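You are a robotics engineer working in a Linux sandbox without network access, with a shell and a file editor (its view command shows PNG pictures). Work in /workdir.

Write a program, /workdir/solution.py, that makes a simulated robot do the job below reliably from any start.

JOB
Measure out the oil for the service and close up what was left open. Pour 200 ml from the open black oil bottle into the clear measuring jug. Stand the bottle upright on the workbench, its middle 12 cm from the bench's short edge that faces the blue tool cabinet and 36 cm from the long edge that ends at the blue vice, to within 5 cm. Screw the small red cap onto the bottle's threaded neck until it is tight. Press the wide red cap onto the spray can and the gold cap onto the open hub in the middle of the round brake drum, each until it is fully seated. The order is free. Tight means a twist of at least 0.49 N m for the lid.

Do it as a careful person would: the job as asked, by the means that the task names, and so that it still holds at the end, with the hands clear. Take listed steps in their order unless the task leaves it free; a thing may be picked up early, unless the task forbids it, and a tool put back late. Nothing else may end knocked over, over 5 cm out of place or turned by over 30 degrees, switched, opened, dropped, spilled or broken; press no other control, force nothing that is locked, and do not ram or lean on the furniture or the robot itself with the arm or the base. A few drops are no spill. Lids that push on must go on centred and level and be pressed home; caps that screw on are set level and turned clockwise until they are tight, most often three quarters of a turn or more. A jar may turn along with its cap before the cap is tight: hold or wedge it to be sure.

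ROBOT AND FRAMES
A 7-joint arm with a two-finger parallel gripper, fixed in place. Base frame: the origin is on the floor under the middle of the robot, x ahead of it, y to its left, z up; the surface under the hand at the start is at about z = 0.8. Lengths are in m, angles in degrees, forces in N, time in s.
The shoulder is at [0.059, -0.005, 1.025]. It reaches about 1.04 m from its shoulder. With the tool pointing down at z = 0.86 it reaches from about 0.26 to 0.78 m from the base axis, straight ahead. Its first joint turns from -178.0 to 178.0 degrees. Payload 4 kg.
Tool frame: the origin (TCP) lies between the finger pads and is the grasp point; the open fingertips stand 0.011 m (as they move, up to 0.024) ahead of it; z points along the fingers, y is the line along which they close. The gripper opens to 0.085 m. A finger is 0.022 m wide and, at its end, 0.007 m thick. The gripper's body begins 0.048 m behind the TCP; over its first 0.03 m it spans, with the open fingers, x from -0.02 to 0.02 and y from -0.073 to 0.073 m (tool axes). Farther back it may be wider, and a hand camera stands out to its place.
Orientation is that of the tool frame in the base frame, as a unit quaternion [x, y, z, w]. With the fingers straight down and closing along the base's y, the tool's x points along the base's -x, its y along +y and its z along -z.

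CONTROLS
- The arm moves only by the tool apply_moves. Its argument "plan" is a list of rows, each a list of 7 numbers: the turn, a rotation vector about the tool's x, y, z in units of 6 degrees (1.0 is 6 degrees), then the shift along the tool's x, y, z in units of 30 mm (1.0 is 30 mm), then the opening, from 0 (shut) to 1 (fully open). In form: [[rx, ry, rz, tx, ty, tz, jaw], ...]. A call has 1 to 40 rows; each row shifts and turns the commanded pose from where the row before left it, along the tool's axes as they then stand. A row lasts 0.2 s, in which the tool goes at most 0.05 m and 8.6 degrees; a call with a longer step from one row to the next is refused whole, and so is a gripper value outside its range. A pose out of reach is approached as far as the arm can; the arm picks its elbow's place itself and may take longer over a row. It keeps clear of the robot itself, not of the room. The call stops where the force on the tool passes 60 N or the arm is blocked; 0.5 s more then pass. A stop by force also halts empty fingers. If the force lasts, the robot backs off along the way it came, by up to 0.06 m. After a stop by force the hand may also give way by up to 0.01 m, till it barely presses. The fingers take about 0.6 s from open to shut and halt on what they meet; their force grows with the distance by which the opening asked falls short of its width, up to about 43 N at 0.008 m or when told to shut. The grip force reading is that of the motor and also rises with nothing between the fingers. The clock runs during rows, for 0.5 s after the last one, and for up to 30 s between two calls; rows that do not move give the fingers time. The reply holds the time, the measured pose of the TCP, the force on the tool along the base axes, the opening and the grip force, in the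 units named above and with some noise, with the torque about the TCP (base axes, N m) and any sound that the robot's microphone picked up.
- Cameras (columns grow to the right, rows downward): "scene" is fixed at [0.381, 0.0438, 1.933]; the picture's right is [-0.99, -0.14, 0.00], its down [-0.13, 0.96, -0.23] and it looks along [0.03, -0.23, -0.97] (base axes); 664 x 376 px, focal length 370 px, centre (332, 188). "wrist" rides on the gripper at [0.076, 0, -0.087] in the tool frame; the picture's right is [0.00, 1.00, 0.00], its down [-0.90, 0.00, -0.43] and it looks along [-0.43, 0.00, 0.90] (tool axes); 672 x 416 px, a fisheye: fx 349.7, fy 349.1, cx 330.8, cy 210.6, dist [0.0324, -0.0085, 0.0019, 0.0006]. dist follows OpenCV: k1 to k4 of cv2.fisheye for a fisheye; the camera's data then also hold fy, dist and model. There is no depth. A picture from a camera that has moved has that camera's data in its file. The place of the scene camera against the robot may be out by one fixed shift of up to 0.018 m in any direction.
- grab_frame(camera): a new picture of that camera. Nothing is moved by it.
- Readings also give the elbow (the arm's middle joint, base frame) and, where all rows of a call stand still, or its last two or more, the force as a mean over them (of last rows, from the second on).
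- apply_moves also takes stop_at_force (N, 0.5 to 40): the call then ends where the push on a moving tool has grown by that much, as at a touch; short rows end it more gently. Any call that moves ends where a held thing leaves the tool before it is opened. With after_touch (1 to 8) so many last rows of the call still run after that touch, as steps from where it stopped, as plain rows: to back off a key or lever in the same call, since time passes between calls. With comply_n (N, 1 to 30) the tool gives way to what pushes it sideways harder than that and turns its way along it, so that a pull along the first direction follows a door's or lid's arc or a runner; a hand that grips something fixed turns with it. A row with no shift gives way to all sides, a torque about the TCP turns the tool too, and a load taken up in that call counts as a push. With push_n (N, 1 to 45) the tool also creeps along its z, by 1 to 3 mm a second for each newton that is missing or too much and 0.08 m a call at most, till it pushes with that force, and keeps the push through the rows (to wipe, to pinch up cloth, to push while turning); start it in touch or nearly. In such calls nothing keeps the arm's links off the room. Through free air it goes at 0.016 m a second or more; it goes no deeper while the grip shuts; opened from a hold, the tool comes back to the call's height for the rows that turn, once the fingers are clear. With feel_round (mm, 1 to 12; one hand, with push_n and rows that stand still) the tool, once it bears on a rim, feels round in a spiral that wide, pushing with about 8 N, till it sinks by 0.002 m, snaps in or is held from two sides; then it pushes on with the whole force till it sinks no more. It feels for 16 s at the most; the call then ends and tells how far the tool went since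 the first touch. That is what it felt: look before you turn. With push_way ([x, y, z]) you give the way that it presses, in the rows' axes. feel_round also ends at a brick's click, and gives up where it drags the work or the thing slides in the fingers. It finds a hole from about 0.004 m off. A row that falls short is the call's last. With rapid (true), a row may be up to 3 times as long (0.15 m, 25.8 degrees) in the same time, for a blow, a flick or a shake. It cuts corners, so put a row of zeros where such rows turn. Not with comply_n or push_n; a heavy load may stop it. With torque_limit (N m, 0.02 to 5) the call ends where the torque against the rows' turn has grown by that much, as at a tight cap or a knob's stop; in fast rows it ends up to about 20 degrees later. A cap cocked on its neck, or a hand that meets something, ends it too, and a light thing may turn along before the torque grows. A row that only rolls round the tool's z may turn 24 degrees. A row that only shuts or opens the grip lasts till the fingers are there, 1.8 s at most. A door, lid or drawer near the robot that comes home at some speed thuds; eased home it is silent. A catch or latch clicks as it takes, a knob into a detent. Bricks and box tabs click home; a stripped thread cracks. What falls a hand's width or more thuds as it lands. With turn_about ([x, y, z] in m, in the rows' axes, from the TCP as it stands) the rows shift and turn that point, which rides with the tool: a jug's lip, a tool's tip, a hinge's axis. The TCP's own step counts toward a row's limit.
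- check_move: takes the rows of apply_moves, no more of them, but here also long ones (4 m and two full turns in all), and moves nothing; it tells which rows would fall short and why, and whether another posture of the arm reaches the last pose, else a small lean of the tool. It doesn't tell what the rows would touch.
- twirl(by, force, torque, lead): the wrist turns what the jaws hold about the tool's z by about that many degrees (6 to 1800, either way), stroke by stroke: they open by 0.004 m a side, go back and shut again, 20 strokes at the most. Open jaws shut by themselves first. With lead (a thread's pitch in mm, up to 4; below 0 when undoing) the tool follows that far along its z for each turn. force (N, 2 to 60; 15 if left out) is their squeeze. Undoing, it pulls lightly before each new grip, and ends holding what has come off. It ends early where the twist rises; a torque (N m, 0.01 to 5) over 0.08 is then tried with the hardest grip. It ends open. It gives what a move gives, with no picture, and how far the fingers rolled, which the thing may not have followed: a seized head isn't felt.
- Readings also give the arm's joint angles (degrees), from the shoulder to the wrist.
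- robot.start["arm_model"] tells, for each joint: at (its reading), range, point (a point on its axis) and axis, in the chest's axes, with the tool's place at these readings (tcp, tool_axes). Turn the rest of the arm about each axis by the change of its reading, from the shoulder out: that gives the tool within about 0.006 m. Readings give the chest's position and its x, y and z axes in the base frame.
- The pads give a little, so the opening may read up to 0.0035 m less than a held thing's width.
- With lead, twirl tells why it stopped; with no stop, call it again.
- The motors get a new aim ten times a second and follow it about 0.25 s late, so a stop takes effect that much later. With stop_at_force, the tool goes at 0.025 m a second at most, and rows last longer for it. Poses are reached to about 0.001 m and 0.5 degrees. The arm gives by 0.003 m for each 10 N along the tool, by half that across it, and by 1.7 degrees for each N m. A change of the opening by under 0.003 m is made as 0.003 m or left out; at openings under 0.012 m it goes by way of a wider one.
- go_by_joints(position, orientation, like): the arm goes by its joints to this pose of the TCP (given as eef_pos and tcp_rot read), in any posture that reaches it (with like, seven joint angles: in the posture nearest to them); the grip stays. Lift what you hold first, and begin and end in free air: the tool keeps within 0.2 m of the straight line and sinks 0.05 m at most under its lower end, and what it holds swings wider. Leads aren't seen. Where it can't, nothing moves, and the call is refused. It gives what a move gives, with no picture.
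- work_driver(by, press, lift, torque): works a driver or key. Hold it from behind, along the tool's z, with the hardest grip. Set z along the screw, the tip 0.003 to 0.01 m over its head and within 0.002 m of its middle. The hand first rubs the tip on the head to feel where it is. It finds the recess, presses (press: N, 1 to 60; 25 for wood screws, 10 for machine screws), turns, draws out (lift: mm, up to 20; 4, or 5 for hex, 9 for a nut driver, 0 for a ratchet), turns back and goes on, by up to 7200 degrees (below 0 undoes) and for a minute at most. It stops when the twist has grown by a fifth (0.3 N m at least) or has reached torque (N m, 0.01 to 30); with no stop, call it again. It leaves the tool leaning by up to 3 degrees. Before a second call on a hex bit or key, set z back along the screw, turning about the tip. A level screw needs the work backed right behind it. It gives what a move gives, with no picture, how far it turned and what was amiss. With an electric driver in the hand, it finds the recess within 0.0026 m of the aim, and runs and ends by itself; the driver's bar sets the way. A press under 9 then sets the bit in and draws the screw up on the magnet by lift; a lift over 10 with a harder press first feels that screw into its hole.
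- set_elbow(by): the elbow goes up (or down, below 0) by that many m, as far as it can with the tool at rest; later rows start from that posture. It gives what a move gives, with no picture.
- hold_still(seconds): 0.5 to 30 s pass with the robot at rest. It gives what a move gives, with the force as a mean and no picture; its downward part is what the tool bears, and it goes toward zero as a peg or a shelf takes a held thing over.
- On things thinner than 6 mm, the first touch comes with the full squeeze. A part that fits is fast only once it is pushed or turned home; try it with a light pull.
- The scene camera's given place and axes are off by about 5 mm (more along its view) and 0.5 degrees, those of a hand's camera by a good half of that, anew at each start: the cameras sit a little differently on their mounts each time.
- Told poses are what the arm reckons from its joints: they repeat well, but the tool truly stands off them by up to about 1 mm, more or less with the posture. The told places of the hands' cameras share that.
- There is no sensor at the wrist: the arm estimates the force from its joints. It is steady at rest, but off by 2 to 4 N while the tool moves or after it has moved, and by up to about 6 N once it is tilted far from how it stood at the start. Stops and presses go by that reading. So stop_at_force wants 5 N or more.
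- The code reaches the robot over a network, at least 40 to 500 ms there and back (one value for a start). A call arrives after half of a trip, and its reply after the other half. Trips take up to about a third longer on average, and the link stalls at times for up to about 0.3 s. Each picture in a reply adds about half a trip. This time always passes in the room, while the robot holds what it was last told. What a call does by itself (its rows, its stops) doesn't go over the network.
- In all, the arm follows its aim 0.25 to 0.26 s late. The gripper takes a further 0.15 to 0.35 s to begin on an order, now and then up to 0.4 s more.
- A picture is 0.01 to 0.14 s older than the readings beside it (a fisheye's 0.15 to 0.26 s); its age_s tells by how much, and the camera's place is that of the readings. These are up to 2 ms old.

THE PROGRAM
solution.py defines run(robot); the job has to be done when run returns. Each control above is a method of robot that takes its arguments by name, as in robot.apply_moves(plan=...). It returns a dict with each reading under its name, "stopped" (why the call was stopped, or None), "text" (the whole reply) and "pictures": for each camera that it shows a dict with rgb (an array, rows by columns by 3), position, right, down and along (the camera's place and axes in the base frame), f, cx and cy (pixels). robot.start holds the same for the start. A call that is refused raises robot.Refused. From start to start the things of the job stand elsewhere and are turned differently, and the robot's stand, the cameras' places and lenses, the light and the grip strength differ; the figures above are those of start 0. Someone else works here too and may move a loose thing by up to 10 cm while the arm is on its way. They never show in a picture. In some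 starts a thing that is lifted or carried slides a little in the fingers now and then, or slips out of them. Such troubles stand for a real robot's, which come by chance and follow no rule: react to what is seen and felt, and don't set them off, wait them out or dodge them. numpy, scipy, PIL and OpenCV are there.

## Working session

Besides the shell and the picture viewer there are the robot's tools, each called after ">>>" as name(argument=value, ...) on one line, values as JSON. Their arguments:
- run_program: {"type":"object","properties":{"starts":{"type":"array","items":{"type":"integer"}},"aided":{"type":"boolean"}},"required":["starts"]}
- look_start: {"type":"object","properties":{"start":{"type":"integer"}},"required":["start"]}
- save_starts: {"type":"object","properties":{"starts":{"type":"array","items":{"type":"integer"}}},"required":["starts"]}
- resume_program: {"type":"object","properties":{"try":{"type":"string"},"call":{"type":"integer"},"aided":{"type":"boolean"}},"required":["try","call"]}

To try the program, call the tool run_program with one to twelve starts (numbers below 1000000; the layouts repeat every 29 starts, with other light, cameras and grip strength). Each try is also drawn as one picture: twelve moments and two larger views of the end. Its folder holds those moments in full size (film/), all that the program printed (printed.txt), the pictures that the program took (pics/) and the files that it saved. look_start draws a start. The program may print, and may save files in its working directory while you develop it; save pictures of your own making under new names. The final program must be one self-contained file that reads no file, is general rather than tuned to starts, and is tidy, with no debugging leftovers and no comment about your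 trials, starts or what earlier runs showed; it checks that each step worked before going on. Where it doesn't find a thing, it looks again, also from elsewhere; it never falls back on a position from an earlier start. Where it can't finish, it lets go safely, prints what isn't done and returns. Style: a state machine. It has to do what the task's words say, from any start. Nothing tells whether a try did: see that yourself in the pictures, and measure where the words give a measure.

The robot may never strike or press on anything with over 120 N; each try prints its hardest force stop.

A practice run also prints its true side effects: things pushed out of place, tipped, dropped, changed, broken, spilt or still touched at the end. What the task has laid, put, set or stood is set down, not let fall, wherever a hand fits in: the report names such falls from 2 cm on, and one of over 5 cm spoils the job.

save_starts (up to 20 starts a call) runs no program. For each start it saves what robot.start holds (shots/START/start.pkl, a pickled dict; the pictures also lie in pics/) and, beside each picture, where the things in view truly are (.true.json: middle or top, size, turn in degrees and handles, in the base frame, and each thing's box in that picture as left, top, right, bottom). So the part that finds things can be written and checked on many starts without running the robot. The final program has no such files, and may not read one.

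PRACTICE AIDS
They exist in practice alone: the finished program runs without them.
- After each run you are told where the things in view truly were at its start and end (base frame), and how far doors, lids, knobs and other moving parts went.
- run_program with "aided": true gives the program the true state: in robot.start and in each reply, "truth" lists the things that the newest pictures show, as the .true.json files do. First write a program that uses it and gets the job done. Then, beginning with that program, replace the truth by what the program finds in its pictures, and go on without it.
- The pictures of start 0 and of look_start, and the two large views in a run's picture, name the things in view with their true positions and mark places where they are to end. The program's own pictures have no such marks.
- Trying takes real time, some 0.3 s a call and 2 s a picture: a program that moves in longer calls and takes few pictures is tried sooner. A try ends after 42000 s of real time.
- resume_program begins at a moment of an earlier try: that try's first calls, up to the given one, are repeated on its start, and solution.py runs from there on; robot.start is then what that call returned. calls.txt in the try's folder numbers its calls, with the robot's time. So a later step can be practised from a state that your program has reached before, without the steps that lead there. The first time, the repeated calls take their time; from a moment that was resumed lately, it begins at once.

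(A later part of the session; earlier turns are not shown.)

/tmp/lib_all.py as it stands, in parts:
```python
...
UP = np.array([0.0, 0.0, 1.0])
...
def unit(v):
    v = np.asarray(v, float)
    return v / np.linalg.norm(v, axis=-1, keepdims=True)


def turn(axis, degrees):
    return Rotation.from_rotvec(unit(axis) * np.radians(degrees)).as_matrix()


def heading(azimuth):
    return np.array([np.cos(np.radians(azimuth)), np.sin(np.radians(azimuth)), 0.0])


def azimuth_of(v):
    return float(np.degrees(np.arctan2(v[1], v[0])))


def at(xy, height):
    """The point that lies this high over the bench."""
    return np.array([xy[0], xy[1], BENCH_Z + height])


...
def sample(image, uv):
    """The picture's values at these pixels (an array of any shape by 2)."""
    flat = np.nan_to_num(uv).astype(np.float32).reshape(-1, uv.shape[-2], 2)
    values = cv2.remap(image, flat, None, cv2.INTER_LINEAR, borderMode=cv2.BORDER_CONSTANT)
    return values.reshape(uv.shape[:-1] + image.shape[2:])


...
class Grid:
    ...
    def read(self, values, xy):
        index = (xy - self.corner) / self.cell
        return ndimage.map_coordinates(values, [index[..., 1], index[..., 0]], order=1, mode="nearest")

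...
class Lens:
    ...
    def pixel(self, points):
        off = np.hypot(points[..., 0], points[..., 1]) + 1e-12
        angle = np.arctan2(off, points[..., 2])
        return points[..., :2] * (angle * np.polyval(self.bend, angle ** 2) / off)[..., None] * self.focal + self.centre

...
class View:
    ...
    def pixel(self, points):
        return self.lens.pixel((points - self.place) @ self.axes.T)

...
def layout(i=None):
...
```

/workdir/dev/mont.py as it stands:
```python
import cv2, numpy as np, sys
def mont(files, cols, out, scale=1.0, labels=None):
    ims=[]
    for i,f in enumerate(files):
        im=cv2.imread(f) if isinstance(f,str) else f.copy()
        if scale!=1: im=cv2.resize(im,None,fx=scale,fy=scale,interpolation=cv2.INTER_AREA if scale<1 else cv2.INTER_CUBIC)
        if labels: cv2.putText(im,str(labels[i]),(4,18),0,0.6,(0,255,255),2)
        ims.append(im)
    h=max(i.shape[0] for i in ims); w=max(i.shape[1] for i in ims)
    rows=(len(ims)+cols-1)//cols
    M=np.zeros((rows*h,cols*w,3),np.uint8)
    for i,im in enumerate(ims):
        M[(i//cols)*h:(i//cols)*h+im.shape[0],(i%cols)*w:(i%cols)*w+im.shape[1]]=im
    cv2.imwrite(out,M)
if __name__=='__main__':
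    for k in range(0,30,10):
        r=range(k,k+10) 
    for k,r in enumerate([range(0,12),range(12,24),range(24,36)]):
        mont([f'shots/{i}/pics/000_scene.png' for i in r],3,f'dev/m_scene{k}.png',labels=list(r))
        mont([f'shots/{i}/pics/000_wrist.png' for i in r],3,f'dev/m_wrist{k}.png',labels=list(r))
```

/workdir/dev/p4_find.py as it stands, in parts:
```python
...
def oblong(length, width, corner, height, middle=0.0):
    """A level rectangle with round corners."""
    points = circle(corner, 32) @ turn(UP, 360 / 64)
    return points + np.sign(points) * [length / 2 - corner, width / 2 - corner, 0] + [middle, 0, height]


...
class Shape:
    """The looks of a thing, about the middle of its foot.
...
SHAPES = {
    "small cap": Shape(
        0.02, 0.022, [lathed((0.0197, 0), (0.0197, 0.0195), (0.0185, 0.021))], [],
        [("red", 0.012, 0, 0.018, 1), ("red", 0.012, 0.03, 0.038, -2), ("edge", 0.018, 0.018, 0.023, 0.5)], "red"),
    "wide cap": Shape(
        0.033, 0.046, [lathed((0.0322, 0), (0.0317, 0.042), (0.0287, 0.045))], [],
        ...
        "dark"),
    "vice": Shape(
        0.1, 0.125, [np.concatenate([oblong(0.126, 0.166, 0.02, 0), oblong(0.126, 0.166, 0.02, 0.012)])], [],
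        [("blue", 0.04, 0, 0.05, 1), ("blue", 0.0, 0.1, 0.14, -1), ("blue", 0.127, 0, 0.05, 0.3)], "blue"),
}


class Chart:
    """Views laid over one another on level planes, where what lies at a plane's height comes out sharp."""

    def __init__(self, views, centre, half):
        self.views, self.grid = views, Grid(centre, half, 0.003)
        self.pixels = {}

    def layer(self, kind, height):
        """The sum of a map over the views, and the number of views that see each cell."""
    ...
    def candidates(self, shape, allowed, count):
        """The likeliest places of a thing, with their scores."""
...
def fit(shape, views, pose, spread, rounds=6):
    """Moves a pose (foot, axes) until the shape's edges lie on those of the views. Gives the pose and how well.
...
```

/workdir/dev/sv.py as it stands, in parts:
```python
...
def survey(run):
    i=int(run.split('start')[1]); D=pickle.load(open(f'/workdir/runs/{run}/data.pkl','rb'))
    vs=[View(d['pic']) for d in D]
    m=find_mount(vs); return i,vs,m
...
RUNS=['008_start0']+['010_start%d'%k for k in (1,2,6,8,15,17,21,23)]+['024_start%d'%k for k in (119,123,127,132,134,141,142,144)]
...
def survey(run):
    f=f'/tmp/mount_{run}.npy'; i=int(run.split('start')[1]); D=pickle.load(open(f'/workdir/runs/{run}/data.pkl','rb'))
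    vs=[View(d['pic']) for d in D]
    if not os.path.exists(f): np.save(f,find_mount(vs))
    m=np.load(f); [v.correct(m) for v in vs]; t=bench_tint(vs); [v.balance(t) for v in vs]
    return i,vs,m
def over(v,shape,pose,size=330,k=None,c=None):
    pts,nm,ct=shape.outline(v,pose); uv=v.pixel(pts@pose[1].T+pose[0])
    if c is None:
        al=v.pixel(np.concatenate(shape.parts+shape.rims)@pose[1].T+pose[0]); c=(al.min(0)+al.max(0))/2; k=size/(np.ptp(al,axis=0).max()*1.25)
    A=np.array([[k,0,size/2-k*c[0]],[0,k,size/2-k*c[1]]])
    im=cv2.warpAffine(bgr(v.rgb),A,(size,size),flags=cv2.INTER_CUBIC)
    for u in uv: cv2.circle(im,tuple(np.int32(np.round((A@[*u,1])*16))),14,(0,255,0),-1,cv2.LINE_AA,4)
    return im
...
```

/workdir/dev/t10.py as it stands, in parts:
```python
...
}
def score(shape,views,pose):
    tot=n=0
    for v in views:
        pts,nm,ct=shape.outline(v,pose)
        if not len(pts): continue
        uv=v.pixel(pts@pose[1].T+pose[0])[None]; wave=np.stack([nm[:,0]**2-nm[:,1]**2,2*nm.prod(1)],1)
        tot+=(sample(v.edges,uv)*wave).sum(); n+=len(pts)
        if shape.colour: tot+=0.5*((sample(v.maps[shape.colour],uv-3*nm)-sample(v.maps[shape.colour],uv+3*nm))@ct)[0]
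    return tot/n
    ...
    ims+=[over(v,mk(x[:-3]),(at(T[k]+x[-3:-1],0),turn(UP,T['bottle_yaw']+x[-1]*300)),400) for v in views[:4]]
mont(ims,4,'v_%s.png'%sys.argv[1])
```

View /workdir/dev/v.png

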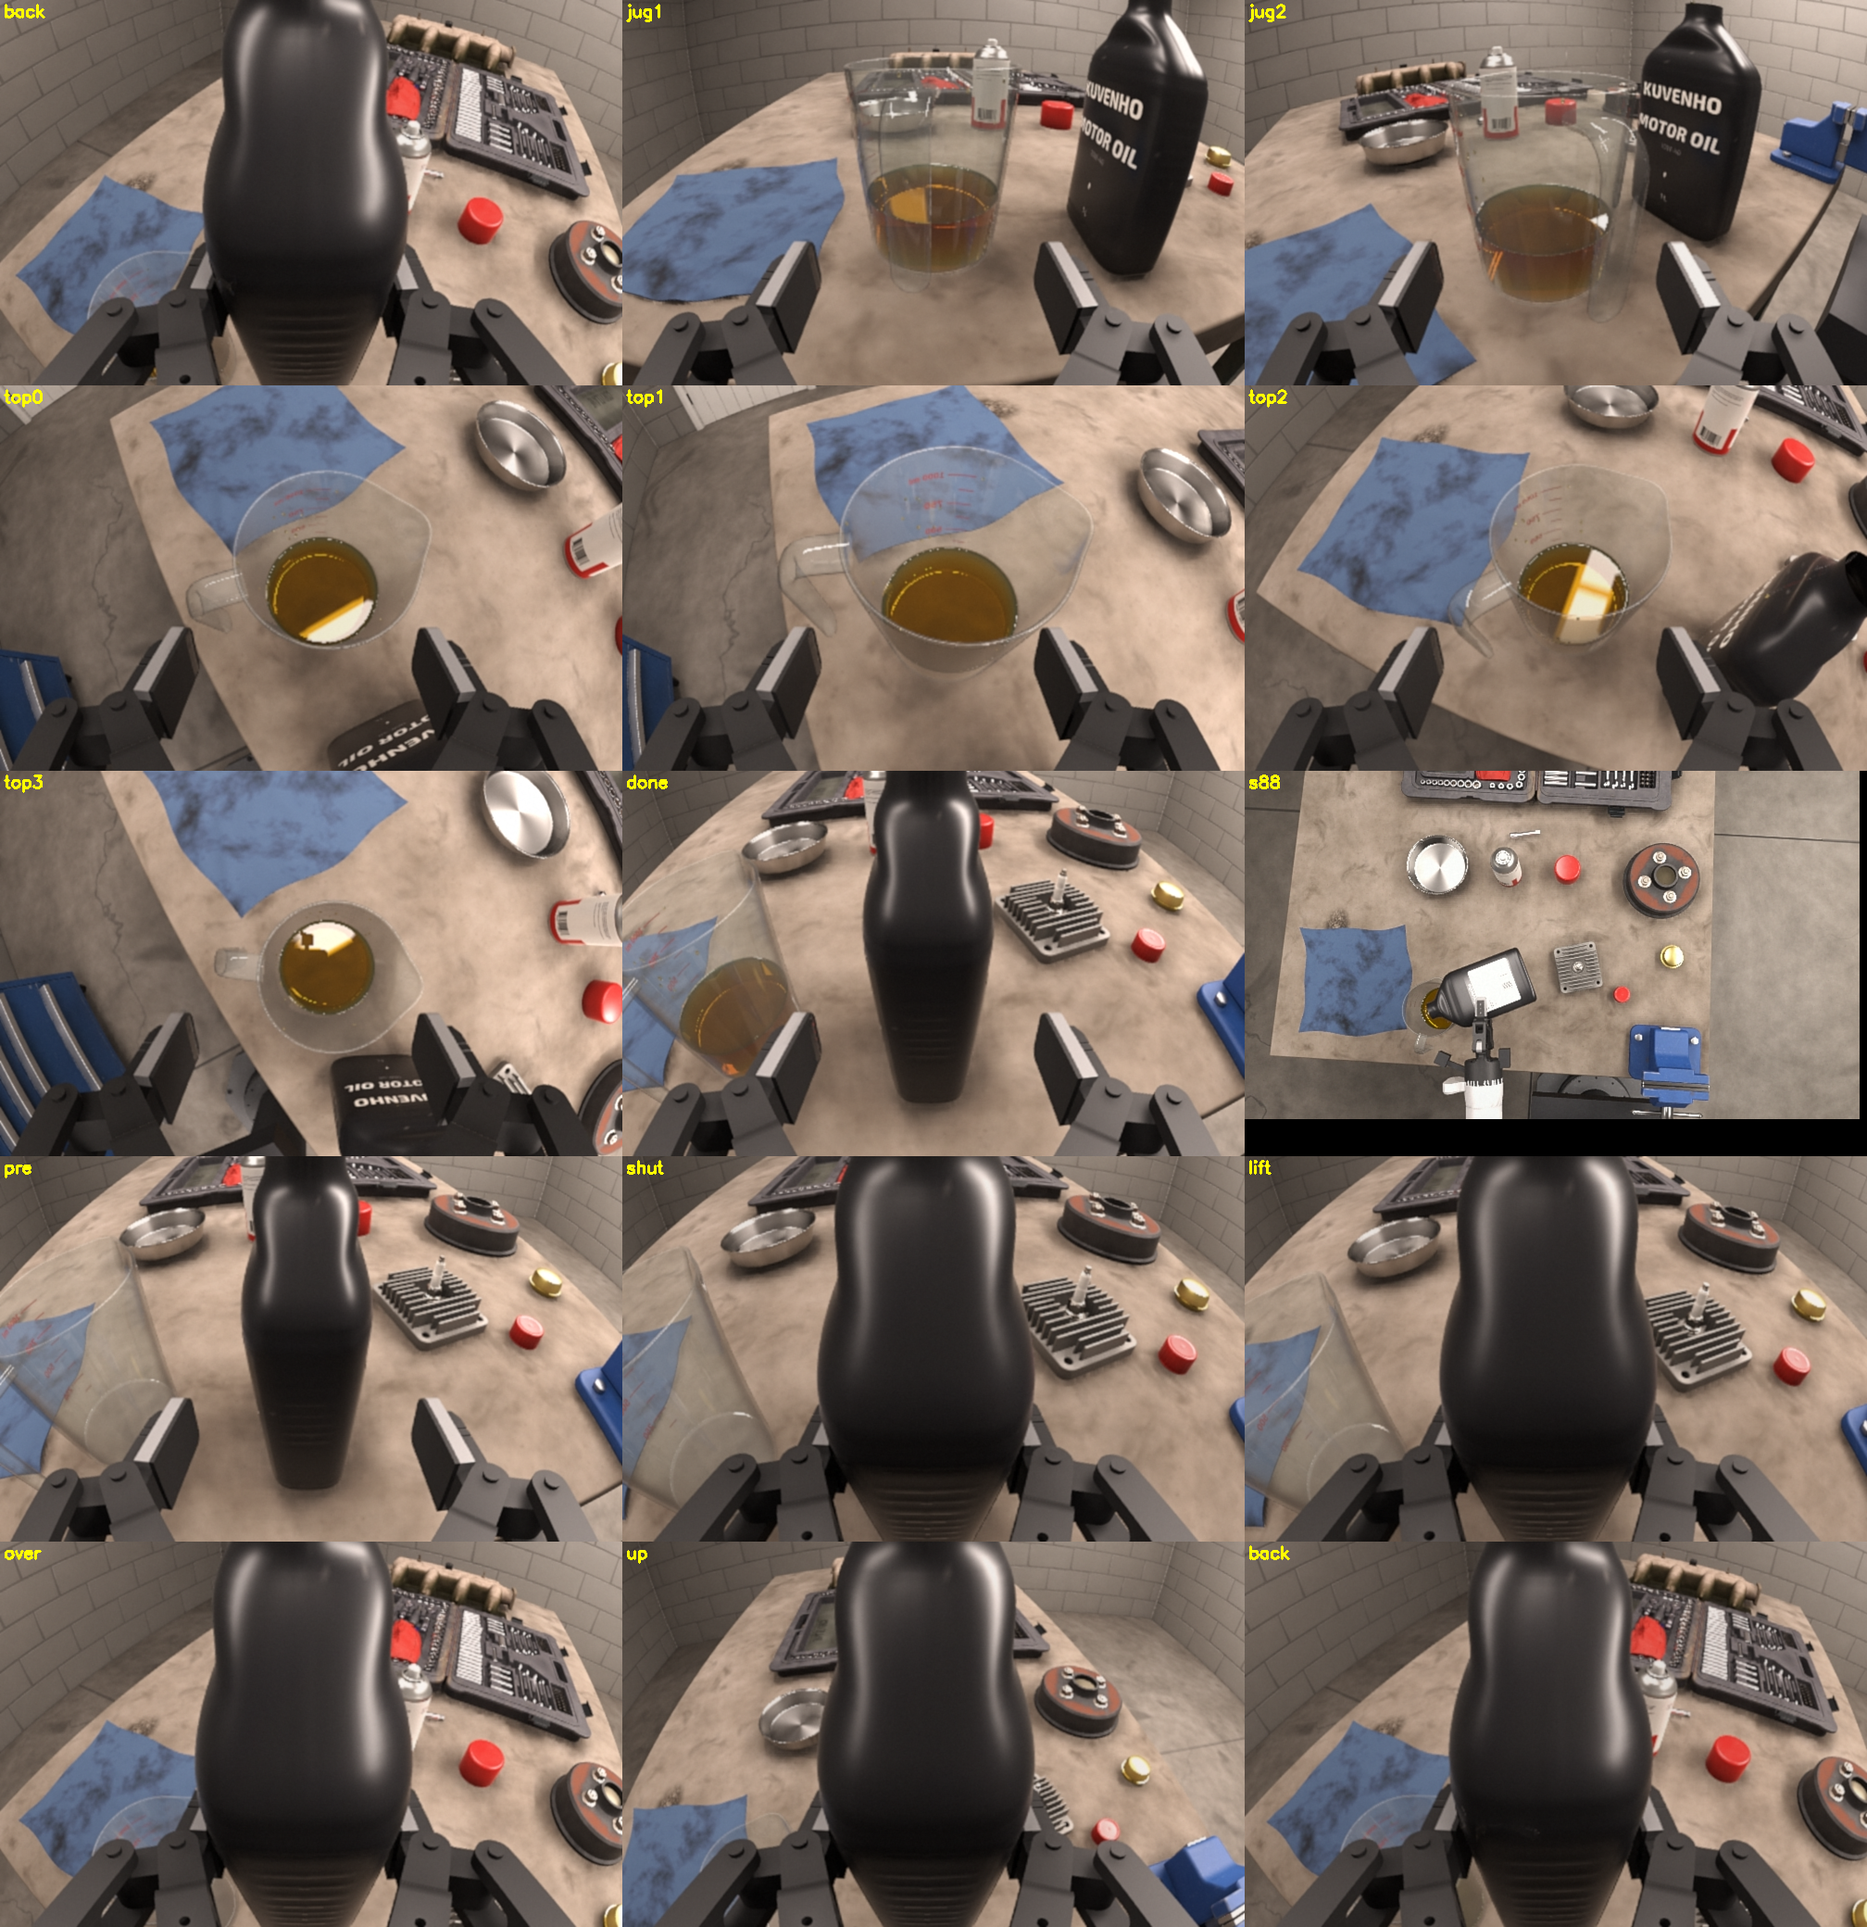

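```bash
cd /workdir/dev && python3 - <<'E'
s=open('p4_find.py').read()
a=s.index('    "vice": Shape('); b=s.index('class Chart')
s=s[:a]+'''    "vice": Shape(
        0.1, 0.125, [np.concatenate([oblong(0.126, 0.166, 0.02, h) for h in (0, 0.012)]),
                     np.concatenate([oblong(0.065, 0.15, 0.004, h, 0.0575) for h in (0.095, 0.125)])], [],
        [("blue", 0.04, 0, 0.05, 1), ("blue", 0.0, 0.1, 0.14, -1), ("blue", 0.127, 0, 0.05, 0.3)], "blue"),
    "corner": Shape(0, 0, [], [np.outer(np.abs(np.linspace(-0.6, 0.6, 61)), way) for way in ((-1, 0, 0), (0, -1, 0))]),
}


'''+s[b:]
s+='''

def locate(name, views, chart, allowed, count=3):
    """The best fitting upright pose of a thing among its likeliest places: (pose, how sure)."""
    shape, found = SHAPES[name], []
    for place, value in chart.candidates(shape, allowed, count):
        if name == "vice":
            yaws, spread = azimuth_of(-place) + np.arange(-75, 76, 25), np.array([0.035, 0.035, 0, 0, 0, 14])
        elif name == "bottle":
            yaws, spread = np.arange(0, 180, 30), np.array([0.015, 0.015, 0, 0, 0, 17])
        else:
            yaws, spread = [0], np.array([0.007, 0.007, 0, 0, 0, 0])
        tries = [fit(shape, views, (at(place, 0), turn(UP, yaw)), spread, 3) for yaw in yaws]
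        pose = max(tries, key=lambda result: result[1])[0]
        for shrink in (0.5, 0.2):
            pose, quality = fit(shape, views, pose, spread * shrink, 4)
        found.append((pose, quality, value))
    return found
'''
open('p4_find.py','w').write(s)
E
cat > t8.py <<'E'
exec(open('sv.py').read())
K={'small cap':'small','wide cap':'wide','gold cap':'gold','drum':'drum','can':'can','jug':'jug','bottle':'bottle','vice':'vice'}
ims=[]
for run in RUNS[int(sys.argv[1])::2]:
    i,vs,m=survey(run); T=layout(i); T['vice']=T['B'](.255,.43); t=time.time(); T['jug']=T['jugbox']-0.0108*heading(T['jug_yaw'])[:2]
    c=np.mean([v.place for v in vs],0); ch=Chart(vs,unit(c[:2])*0.6,0.6); print(run[9:].ljust(3),end=' ')
    Rb=turn(UP,T['yaw'])[:2,:2]
    on=lambda xy:(((xy-T['corner'])@Rb)<0).all(-1)&(np.linalg.norm(xy,axis=-1)<1.05)
    for n,k in K.items():
        cs=locate(n,vs,ch,on if n!='vice' else lambda xy:np.linalg.norm(xy,axis=-1)<0.9); e=[np.linalg.norm(c[0][0][:2]-T[k]) for c in cs]; j=int(np.argmin(e))
        o=max((c for x,c in enumerate(cs) if e[x]>0.03),key=lambda c:c[1]+c[2],default=(0,0,0))
        print('%s%s %.1f %.2f %.2f/%.2f %.2f|'%(k[:3],'!!' if e[j]>0.01 else '',e[j]*1000,cs[j][1],cs[j][2],o[1],o[2]),end=' ')
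    p,R=cs[j][0]; dv=(p[:2]-T['corner'])@Rb*1000; 
    pose,q=fit(SHAPES['corner'],vs,(p+R@[0.065,0.11,0],R),np.array([.03,.03,0,0,0,3])); pose,q=fit(SHAPES['corner'],vs,pose,np.array([.005,.005,0,0,0,1]))
    print('\n     vice',dv.round(1),round((azimuth_of(R[:,0])-T['yaw']+180)%360-180,1),'corner',((pose[0][:2]-T['corner'])@Rb*1000).round(1),round((azimuth_of(pose[1][:,0])-T['yaw']+180)%360-180,1),round(q,2),'%.1fs'%(time.time()-t))
    ims.append(over(vs[0],SHAPES['vice'],(p,R)))
mont(ims,5,'v%s.png'%sys.argv[1])
E
OMP_NUM_THREADS=1 python3 t8.py 0 > /tmp/a.txt & OMP_NUM_THREADS=1 python3 t8.py 1 > /tmp/b.txt; wait; cat /tmp/a.txt /tmp/b.txt
```

```text
0   sma 0.6 1.14 1.09/0.53 0.35| wid 1.6 1.17 1.11/0.50 0.90| gol 0.4 0.84 0.89/0.40 0.20| dru 0.5 0.74 1.09/0.01 0.30| can 1.6 0.66 0.87/0.20 0.27| jug 3.3 0.47 1.64/0.31 0.56| bot 1.9 1.02 0.58/1.05 0.37| vic 2.5 1.02 0.66/0.25 0.63| 
     vice [ -67.1 -108.6] 2.2 corner [-1.4 -1.4] -0.2 0.62 3.5s
2   sma 0.7 1.23 1.33/0.31 0.41| wid 1.6 1.32 1.24/0.29 0.40| gol 0.7 0.80 0.85/0.35 0.19| dru 0.7 0.71 1.13/0.07 0.23| can 0.4 0.56 0.73/0.04 0.22| jug 4.6 0.42 1.33/0.18 0.60| bot 1.1 1.06 0.41/0.00 0.00| vic 2.0 0.99 1.04/0.00 0.00| 
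     vice [ -66.9 -109.5] 0.7 corner [-4.5 -0.9] 0.2 0.57 3.6s
8   sma 1.0 1.23 1.25/0.41 0.46| wid 1.4 1.41 1.34/0.52 0.34| gol 0.9 0.93 1.07/0.36 0.19| dru 0.4 0.75 1.11/0.03 0.27| can 1.1 0.53 0.68/0.19 0.26| jug 4.4 0.42 1.09/0.16 0.55| bot 1.1 1.25 0.86/0.00 0.00| vic 2.0 0.92 1.07/0.00 0.00| 
     vice [ -66.2 -111.6] -0.6 corner [-2.2 -1.2] -0.0 0.7 3.7s
17  sma 0.2 1.25 1.38/0.42 0.32| wid 0.7 1.38 1.36/0.30 0.41| gol 0.3 0.93 1.10/0.37 0.21| dru 0.2 0.73 1.15/0.04 0.24| can 0.6 0.65 0.96/0.19 0.21| jug 3.7 0.40 0.96/0.18 0.55| bot 0.8 1.12 0.76/0.00 0.00| vic 1.7 1.00 1.09/0.00 0.00| 
     vice [ -66.4 -111. ] -0.1 corner [-1.1 -0.8] 0.0 0.61 3.8s
23  sma 1.5 1.27 1.21/0.40 0.52| wid 1.4 1.46 1.29/0.56 0.36| gol 2.1 0.92 1.03/0.39 0.20| dru 2.1 0.85 1.20/0.02 0.26| can 1.6 0.72 1.01/0.04 0.25| jug 5.1 0.47 1.40/0.15 0.57| bot 1.4 1.15 0.59/0.00 0.00| vic 1.6 0.94 1.06/0.00 0.00| 
     vice [ -64.6 -111.5] -0.6 corner [-1.  -1.9] 0.1 0.51 3.8s
123 sma 1.5 1.11 1.03/0.42 0.39| wid 0.9 1.26 1.05/0.28 0.32| gol 0.6 0.88 0.81/0.33 0.18| dru 1.0 0.80 1.11/0.01 0.32| can 1.2 0.62 0.87/0.05 0.25| jug 5.9 0.43 1.32/0.17 0.53| bot 1.4 1.10 0.63/0.15 0.39| vic 1.5 0.79 0.99/0.00 0.00| 
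     vice [ -66.4 -109.6] 1.4 corner [-1.9 -0.2] 0.0 0.64 4.7s
132 sma 2.0 1.27 1.28/0.47 0.57| wid 2.3 1.38 1.31/0.27 0.44| gol 2.0 0.92 1.01/0.44 0.22| dru 2.7 0.78 1.11/0.04 0.22| can 2.9 0.59 0.83/0.15 0.21| jug 2.4 0.47 1.27/0.14 0.46| bot 1.9 1.17 0.40/0.14 0.17| vic 0.7 0.75 0.91/0.00 0.00| 
     vice [ -64.7 -109.3] -1.0 corner [-0.2  0.1] -0.1 0.7 4.8s
141 sma 0.6 1.23 1.28/0.47 0.33| wid 0.8 1.37 1.34/0.24 0.41| gol 1.4 0.92 1.08/0.38 0.19| dru 1.6 0.74 1.14/-0.02 0.28| can 1.3 0.59 0.76/0.13 0.20| jug 3.0 0.46 1.21/0.24 0.43| bot 0.4 1.08 0.25/0.00 0.00| vic 1.0 0.68 0.96/0.00 0.00| 
     vice [ -64.4 -109.2] 2.0 corner [-1.2 -0.4] 0.1 0.64 4.9s
144 sma 2.4 1.21 1.27/0.22 0.28| wid 2.6 1.34 1.29/0.29 0.40| gol 1.9 0.84 1.07/0.36 0.21| dru 2.2 0.72 1.07/0.02 0.26| can 2.6 0.54 0.74/0.15 0.29| jug 4.6 0.44 1.32/0.16 0.53| bot 2.0 1.11 0.45/0.00 0.00| vic 2.3 0.70 0.93/0.00 0.00| 
     vice [ -64.9 -107.7] 0.7 corner [-1.1  0.4] -0.1 0.59 4.9s
1   sma 1.4 1.25 1.38/0.38 0.43| wid 1.5 1.42 1.34/0.33 0.43| gol 2.0 0.93 1.21/0.41 0.23| dru 1.6 0.79 1.17/0.03 0.23| can 1.3 0.69 0.87/0.02 0.25| jug 4.7 0.43 1.12/0.16 0.50| bot 1.7 1.17 0.46/0.40 0.31| vic 2.1 1.00 1.11/0.00 0.00| 
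     vice [ -65.7 -112. ] -0.2 corner [-1.8 -1.4] 0.2 0.67 3.9s
6   sma 1.1 1.24 1.32/0.41 0.25| wid 0.9 1.27 1.27/0.42 0.86| gol 1.5 0.88 1.03/0.42 0.23| dru 1.9 0.69 1.14/-0.01 0.30| can 1.3 0.65 0.88/0.16 0.25| jug 4.3 0.43 1.61/0.19 0.49| bot 0.8 0.68 0.50/0.27 0.35| vic 1.0 1.10 0.77/0.37 0.72| 
     vice [ -65.9 -109.6] 1.5 corner [ 0.5 -2.7] -0.1 0.47 3.4s
15  sma 1.2 1.30 1.41/0.50 0.39| wid 1.2 0.96 0.96/0.33 0.42| gol 0.7 0.92 1.21/0.37 0.20| dru 0.6 0.81 1.11/0.04 0.28| can 1.3 0.63 0.76/0.08 0.25| jug 4.1 0.46 1.24/0.15 0.62| bot 1.2 1.24 0.29/0.00 0.00| vic 1.9 0.94 1.05/0.00 0.00| 
     vice [ -66.8 -110.2] -0.2 corner [-4.3  0.3] 0.2 0.6 3.6s
21  sma 0.1 1.26 1.38/0.28 0.32| wid 1.2 0.87 0.88/0.31 0.41| gol 0.9 0.90 1.11/0.36 0.20| dru 0.7 0.70 1.15/0.10 0.27| can 0.7 0.62 0.80/0.08 0.23| jug 3.4 0.48 1.51/0.20 0.60| bot 0.4 1.17 0.45/0.00 0.00| vic 1.6 0.99 0.82/0.00 0.00| 
     vice [ -66.5 -109.9] 0.7 corner [-3.6 -0.5] 0.3 0.66 3.6s
119 sma 1.1 1.18 1.21/0.41 0.35| wid 1.7 1.31 1.19/0.30 0.37| gol 1.2 0.88 0.82/0.34 0.19| dru 0.6 0.76 1.12/0.22 0.22| can 0.6 0.58 0.81/0.07 0.23| jug 3.3 0.49 1.41/0.21 0.56| bot 0.3 1.12 0.79/0.00 0.00| vic 2.6 0.86 1.08/0.00 0.00| 
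     vice [ -67.  -111.8] 0.4 corner [-1.5 -2.6] -0.1 0.58 4.9s
127 sma 2.5 1.09 1.10/0.37 0.28| wid 2.6 1.13 1.11/0.48 0.73| gol 2.2 0.79 0.88/0.32 0.19| dru 2.7 0.71 1.12/-0.02 0.25| can 2.3 0.57 0.79/0.15 0.29| jug 3.4 0.44 1.35/0.22 0.66| bot 1.3 1.13 0.86/0.00 0.00| vic 2.5 0.79 1.03/0.00 0.00| 
     vice [ -62.5 -110.2] -1.5 corner [ 1.  -0.8] -0.1 0.6 4.8s
134 sma 2.0 1.08 0.96/0.46 0.31| wid 1.4 1.30 1.27/0.44 0.82| gol 3.4 0.79 0.85/0.32 0.18| dru 2.8 0.75 1.14/0.06 0.20| can 1.4 0.57 0.66/0.12 0.17| jug 4.3 0.47 1.58/0.20 0.45| bot 1.0 1.01 0.55/0.18 0.31| vic 3.9 0.76 0.97/0.00 0.00| 
     vice [ -64.  -113.8] -1.6 corner [-2.2 -4.9] 0.0 0.54 4.8s
142 sma 0.9 1.13 0.88/0.47 0.55| wid 1.2 1.35 1.28/0.34 0.75| gol 0.5 0.87 0.93/0.39 0.21| dru 0.5 0.81 1.15/0.02 0.20| can 0.3 0.68 0.69/0.19 0.31| jug 5.9 0.38 1.24/0.20 0.71| bot 0.4 1.09 0.53/0.38 0.35| vic 1.4 0.87 1.16/0.00 0.00| 
     vice [ -63.8 -110.7] -0.9 corner [-0.3 -1.5] -0.1 0.72 4.7s
```

View /workdir/dev/v0.png

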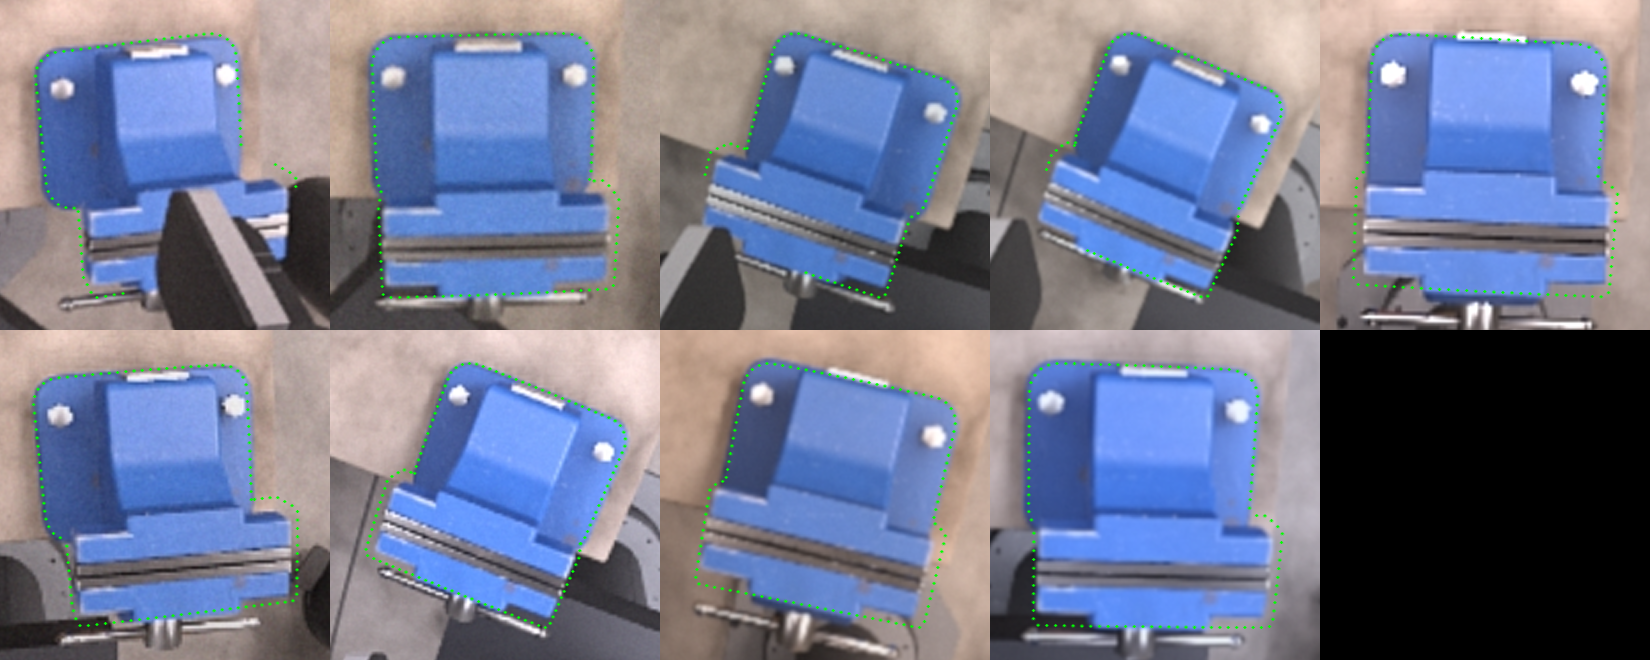

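```bash
cd /workdir/dev && cat > t13.py <<'E'
src=open('t10.py').read(); exec(src[:src.index('M={')]+src[src.index('def score'):src.index('ims=[]')])
n=sys.argv[1]
if n=='jug':
    mk=lambda a:Shape(.1,.145,[np.concatenate([oblong(a[0]-.06,a[1],.002,h,(a[0]+.06)/2) for h in (a[2],a[3])]),np.concatenate([oblong(a[4],a[1],.002,h,r) for h,r in ((a[5],a[6]),(a[3],a[7]))])],[np.array([[-a[8],-a[9],.144],[-a[10],-.004,.144],[-a[10],.004,.144],[-a[8],a[9],.144],[-a[10],.004,.144],[-a[10],-.004,.144]])])
    a0=[.098,.02,.128,.118,.008,.03,.092,.096,.052,.03,.072]
else:
    mk=lambda a:Shape(.1,.125,[np.concatenate([oblong(a[0],a[1],a[2],h) for h in (0,a[3])]),np.concatenate([oblong(a[4],a[5],.003,h,a[6]) for h in (a[7],a[8])])],colour='blue')
    a0=[.126,.166,.02,.012,.054,.14,.06,.1,.122]
sets=[]
for run in RUNS[::2]:
    i,vs,m=survey(run); L=layout(i)
    if n=='jug':
        c=L['jugbox']-0.015*heading(L['jug_yaw'])[:2]; p=fit(SHAPES['jug'],vs,(at(c,0),np.eye(3)),np.array([.005,.005,0,0,0,0]))[0][0]; P=(p,turn(UP,L['jug_yaw'])); print(((p[:2]-L['jugbox'])@P[1][:2,:2]).round(4),end=' ')
    else: P=(at(L['B'](.2545,.43),0),turn(UP,L['yaw']))
    sets.append(([v for v in vs if sample(v.free,v.pixel(np.array([[P[0],P[0]+.14*UP]]))).min()>0.9],P))
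x=np.array(a0); rng=np.random.default_rng(0)
f=lambda x:np.mean([score(mk(x),vw,p) for vw,p in sets if vw]); b=f(x); print(b)
for it in range(600):
    y=x+rng.normal(0,1,len(x))*rng.choice([.0005,.0015,.004])*(rng.random(len(x))<0.3); s=f(y)
    if s>b: x,b=y,s
print(n,round(b,3),x.round(4).tolist())
mont([over(vw[-1],mk(x),p,400) for vw,p in sets if vw][:8],4,'v_%s.png'%n)
E
export OMP_NUM_THREADS=1; python3 t13.py vice & python3 t13.py jug; wait; python3 -c "
import cv2,numpy as np
cv2.imwrite('v.png',np.vstack([cv2.imread('v_vice.png')[:400],cv2.imread('v_jug.png')]))"
```

```text
0.7577206387793349
vice 0.93 [0.1294, 0.1696, 0.0217, 0.0138, 0.0536, 0.1424, 0.0565, 0.0822, 0.1253]
[-0.014  -0.0004] [-0.0151  0.0017] [-0.0144  0.0026] [-0.0142 -0.0013] [-0.0152  0.0028] [-0.0165  0.0017] [-0.013  -0.0011] [-0.0138  0.0005] [-0.0155  0.0003] 0.2673333578358527
jug 0.313 [0.0953, 0.0167, 0.1308, 0.1247, 0.0111, 0.0315, 0.0944, 0.0968, 0.051, 0.03, 0.0713]
```

View /workdir/dev/v.png

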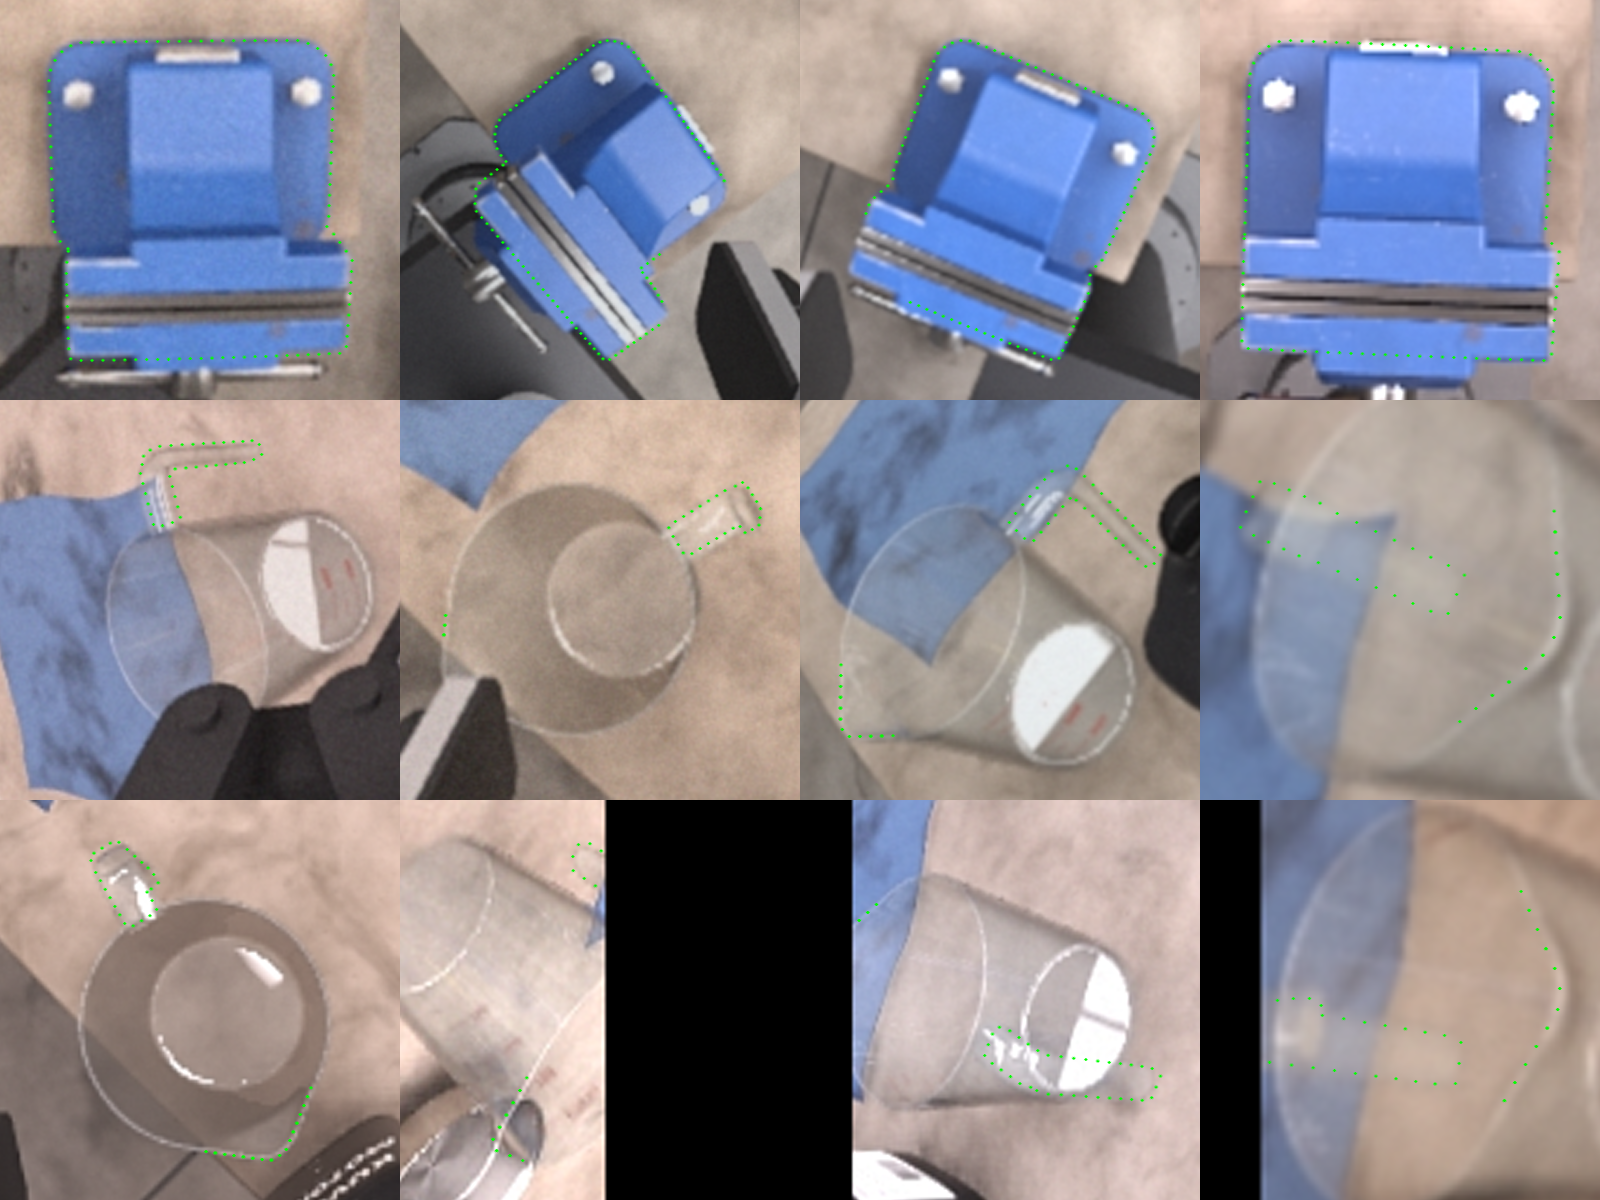

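```bash
cd /workdir && cat dev/exp13.py; cut -c1-330 runs/022*/printed.txt | head -50
```

```text
def run(robot):
    T=layout(); room=true_room(T); arm=Arm(robot,room)
    R=leaning(20,70)@turn(UP,-80); p=np.array([0.62,0.2,1.12])
    arm.reach([[(p,R)]])
    def show(tag):
        f=[arm.wait(0.5) for k in range(2)]; print(tag,f[0],f[1],arm.reply['torque'],arm.reply['joint angles'])
    show('start')
    for d in (-1,-1,-2,-2,-3,5,-5):
        arm.move(p,arm.aim[1]@turn(UP,d)); show('roll %d'%d)
    R=arm.aim[1]
    for k in range(4):
        arm.move(p+0.04*UP,R); arm.move(p,R); show('again')
    print([arm.wait(1.0)[2] for k in range(12)])
    print([round(robot.apply_moves(plan=[[0,0,0,0,0,0,1]]*3)['mean force'][2],2) for k in range(6)])
{'mot': ([0.358, 0.278, 0.911], 128.0, 0), 'lid': ([0.358, 0.278, 1.016], 12.0, 0)}
[-5.1, 41.9, -89.3, 91.1, 42.2, 88.6, 42.6]
near [([0.158, 0.395, 0.217], -26.0, 0), ([0.157, 0.394, 0.113], 91.0, 0)] [-67.0, 46.3, -105.9, 101.8, 44.0, 92.9, 47.5]
0.164 [0.1647 0.3954 0.232 ] [-3.69 -1.09 -6.9 ] [([0.165, 0.395, 0.217], -26.0, 1), ([0.163, 0.394, 0.113], 91.0, 1)]
pushed [-2.49 -1.44 16.27] [-0.03, 0.13, 0.05]
0 [0.162 0.394 0.231] 87 F [-4. -0. 16.] T [-0.17, 0.03, 0.19]   [([0.163, 0.394, 0.216], -29.0, 1), ([0.162, 0.394, 0.112], 88.0, 1)]
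1 [0.162 0.394 0.23 ] 85 F [-5.  2. 15.] T [0.09, 0.05, 0.52]   [([0.163, 0.394, 0.216], -31.0, 1), ([0.162, 0.394, 0.112], 88.0, 1)]
2 [0.161 0.395 0.23 ] 82 F [-6.  1. 15.] T [-0.08, -0.17, 0.49]   [([0.162, 0.395, 0.216], -33.0, 1), ([0.161, 0.395, 0.112], 87.0, 1)]
3 [0.161 0.395 0.23 ] 79 F [-7.  2. 14.] T [0.24, -0.02, 0.6]   [([0.162, 0.395, 0.216], -36.0, 1), ([0.16, 0.395, 0.112], 85.0, 1)]
4 [0.161 0.395 0.23 ] 76 F [-7.  2. 16.] T [-0.03, -0.2, 0.74]   [([0.161, 0.395, 0.216], -38.0, 1), ([0.16, 0.396, 0.112], 84.0, 1)]
5 [0.161 0.395 0.23 ] 73 F [-7.  2. 16.] T [-0.04, -0.19, 0.71]   [([0.161, 0.395, 0.216], -40.0, 1), ([0.16, 0.396, 0.112], 83.0, 1)]
6 [0.16  0.395 0.23 ] 70 F [-8.  3. 17.] T [-0.11, -0.32, 0.64]   [([0.161, 0.396, 0.216], -42.0, 1), ([0.159, 0.396, 0.112], 81.0, 1)]
7 [0.16  0.396 0.23 ] 66 F [-8.  3. 16.] T [-0.28, -0.31, 0.65]   [([0.16, 0.396, 0.216], -44.0, 1), ([0.158, 0.397, 0.112], 79.0, 1)]
8 [0.16  0.395 0.23 ] 64 F [-8.  0. 16.] T [-0.41, -0.34, 0.56]   [([0.161, 0.396, 0.216], -46.0, 2), ([0.157, 0.397, 0.112], 77.0, 2)]
9 [0.16  0.395 0.23 ] 61 F [-7.  1. 16.] T [-0.31, -0.55, 0.46]   [([0.161, 0.396, 0.216], -47.0, 2), ([0.157, 0.397, 0.112], 76.0, 2)]
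10 [0.159 0.395 0.23 ] 58 F [-8.  1. 16.] T [-0.28, -0.38, 0.42]   [([0.16, 0.396, 0.216], -49.0, 2), ([0.156, 0.397, 0.112], 74.0, 2)]
11 [0.159 0.395 0.23 ] 55 F [-8.  2. 15.] T [-0.3, -0.64, 0.44]   [([0.16, 0.396, 0.216], -50.0, 2), ([0.156, 0.398, 0.112], 73.0, 2)]
[-0.13, -0.02, -0.04] [([0.151, 0.399, 0.216], -50.0, 0), ([0.151, 0.399, 0.111], 73.0, 0)]
```

```bash
cd /workdir && cat dev/exp10.py | head -60; grep -h -i "twirl\|feel\|felt\|sank\|went" runs/01[2-9]*/printed.txt runs/02[01]*/printed.txt | cut -c1-420 | head -14; grep -A1 "^8[58] \|^91 " runs/007*/printed.txt | cut -c1-900
```

```text
def run(robot):
    T=layout(33); room=true_room(T); arm=Arm(robot,room)
    def tr():
        r=robot.grab_frame(camera='scene'); r2=robot.grab_frame(camera='wrist'); o={}
        for t in r['truth']+r2['truth']:
            if 'bottle' in t['name'] or (t['name']=='lid' and t['size'][0]<0.05): o[t['name'][:3]]=(t['centre'],t['yaw'],t['tilt'])
        return o
    arm.grip(0.06); arm.aim=arm.pose; o=tr(); print(o)
    arm.move(arm.p+0.05*UP); R=arm.rot
    arm.reply=robot.apply_moves(plan=[[0,0,-3,0,0,0,arm.jaw]]*12); arm.aim=arm.pose
    c=np.array(o['lid'][0]); R=leaning(azimuth_of(arm.rot[:,0]),0)
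    arm.move(c+0.06*UP,R); arm.move(c+0.015*UP,R,0.01); arm.grip(0); arm.wait(0.5); tell(arm,'grip'); print(tr())
    arm.stand(10,push_n=45); arm.wait(0.5); tell(arm,'push')
    for k in range(12):
        arm.reply=robot.apply_moves(plan=[[0,0,0.4,0,0,0,0]]*3,push_n=45); s=arm.reply['stopped']; t=arm.reply['text']; tq=arm.reply['torque'][2]
        arm.wait(0.5); print(k,arm.reply['eef_pos'],round(azimuth_of(arm.rot[:,0]),1),'F',arm.reply['mean force'],'Tz',tq,arm.reply['torque'][2],s,[l for l in t.split('\n') if 'heard' in l],list(tr().values()))
feel t73.2 [0.3565, 0.2775, 1.0324] F [0.23, -0.52, 7.47] T [0.06, 0.02, 0.04] w 0.0393 26.4 stopped in row 5: it sank and bears again, or is held from two sides; the commanded pose is now the measured one joints allow a turn about the tool's z of: [360.0, -30.0] | the tool went since the first touch: [0.0023, -0.004, -0.015] | stopped in row 5: it sank and bears again, or is held from two sides; the commanded pose i
85 [(134.4, -10.5), (135.6, -10.43, 0.57), (136.7, -10.35, 0.56), (137.8, -10.28, 0.57), (138.9, -10.2, 0.56), (140.1, -10.14, 0.56), (141.2, -10.12, 0.56), (142.3, -10.06, 0.56), (143.4, -10.02, 0.57), (145.6, -9.99, 0.56), (147.7, -9.91, 0.57), (149.8, -9.86, 0.58), (151.9, -9.85, 0.57), (154.1, -9.84, 0.58), (156.2, -9.8, 0.57), (158.3, -9.77, 0.57), (160.4, -9.76, 0.57), (162.6, -9.79, 0.57), (164.7, -9.75, 0.57), (166.8, -9.68, 0.57), (168.9, -9.65, 0.57), (171.1, -9.64, 0.57), (173.2, -9.62, 0.57), (175.3, -9.58, 0.57), (177.4, -9.56, 0.57)]
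88 [(178.5, -8.9), (179.6, -8.77, 0.51), (180.7, -8.61, 0.51), (181.8, -8.51, 0.52), (182.9, -8.43, 0.51), (184.1, -8.36, 0.51), (185.2, -8.3, 0.51), (186.3, -8.27, 0.52), (187.5, -8.22, 0.52), (189.6, -8.19, 0.52), (191.7, -8.14, 0.52), (193.8, -8.09, 0.52), (196.0, -8.07, 0.51), (198.1, -8.04, 0.52), (200.2, -8.02, 0.52), (202.3, -7.99, 0.51), (204.5, -7.99, 0.51), (206.6, -7.99, 0.51), (208.7, -7.99, 0.51), (210.8, -7.96, 0.51), (212.9, -7.92, 0.51)]
91 [(214.0, -8.6), (215.1, -8.51, 0.52), (216.2, -8.38, 0.53), (217.4, -8.29, 0.52), (218.5, -8.2, 0.52), (219.6, -8.14, 0.52), (220.7, -8.09, 0.53), (221.8, -8.02, 0.53), (223.0, -7.99, 0.53), (225.1, -7.91, 0.52), (227.2, -7.86, 0.52), (229.3, -7.81, 0.53), (231.5, -7.76, 0.52), (233.6, -7.73, 0.53), (235.7, -7.73, 0.53), (237.8, -7.72, 0.53), (240.0, -7.72, 0.53)]
back t 246.6 p [0.3872, 0.3082, 1.0801] F [0.0, -3.1, -8.0] T [0.89, -0.76, 0.53] w 0.0552 g 36.5 q [75.9, 2.3, 5.1, 142.9, 116.6, 48.9, -145.9] stop None ["joints allow a turn about the tool's z of"]
```

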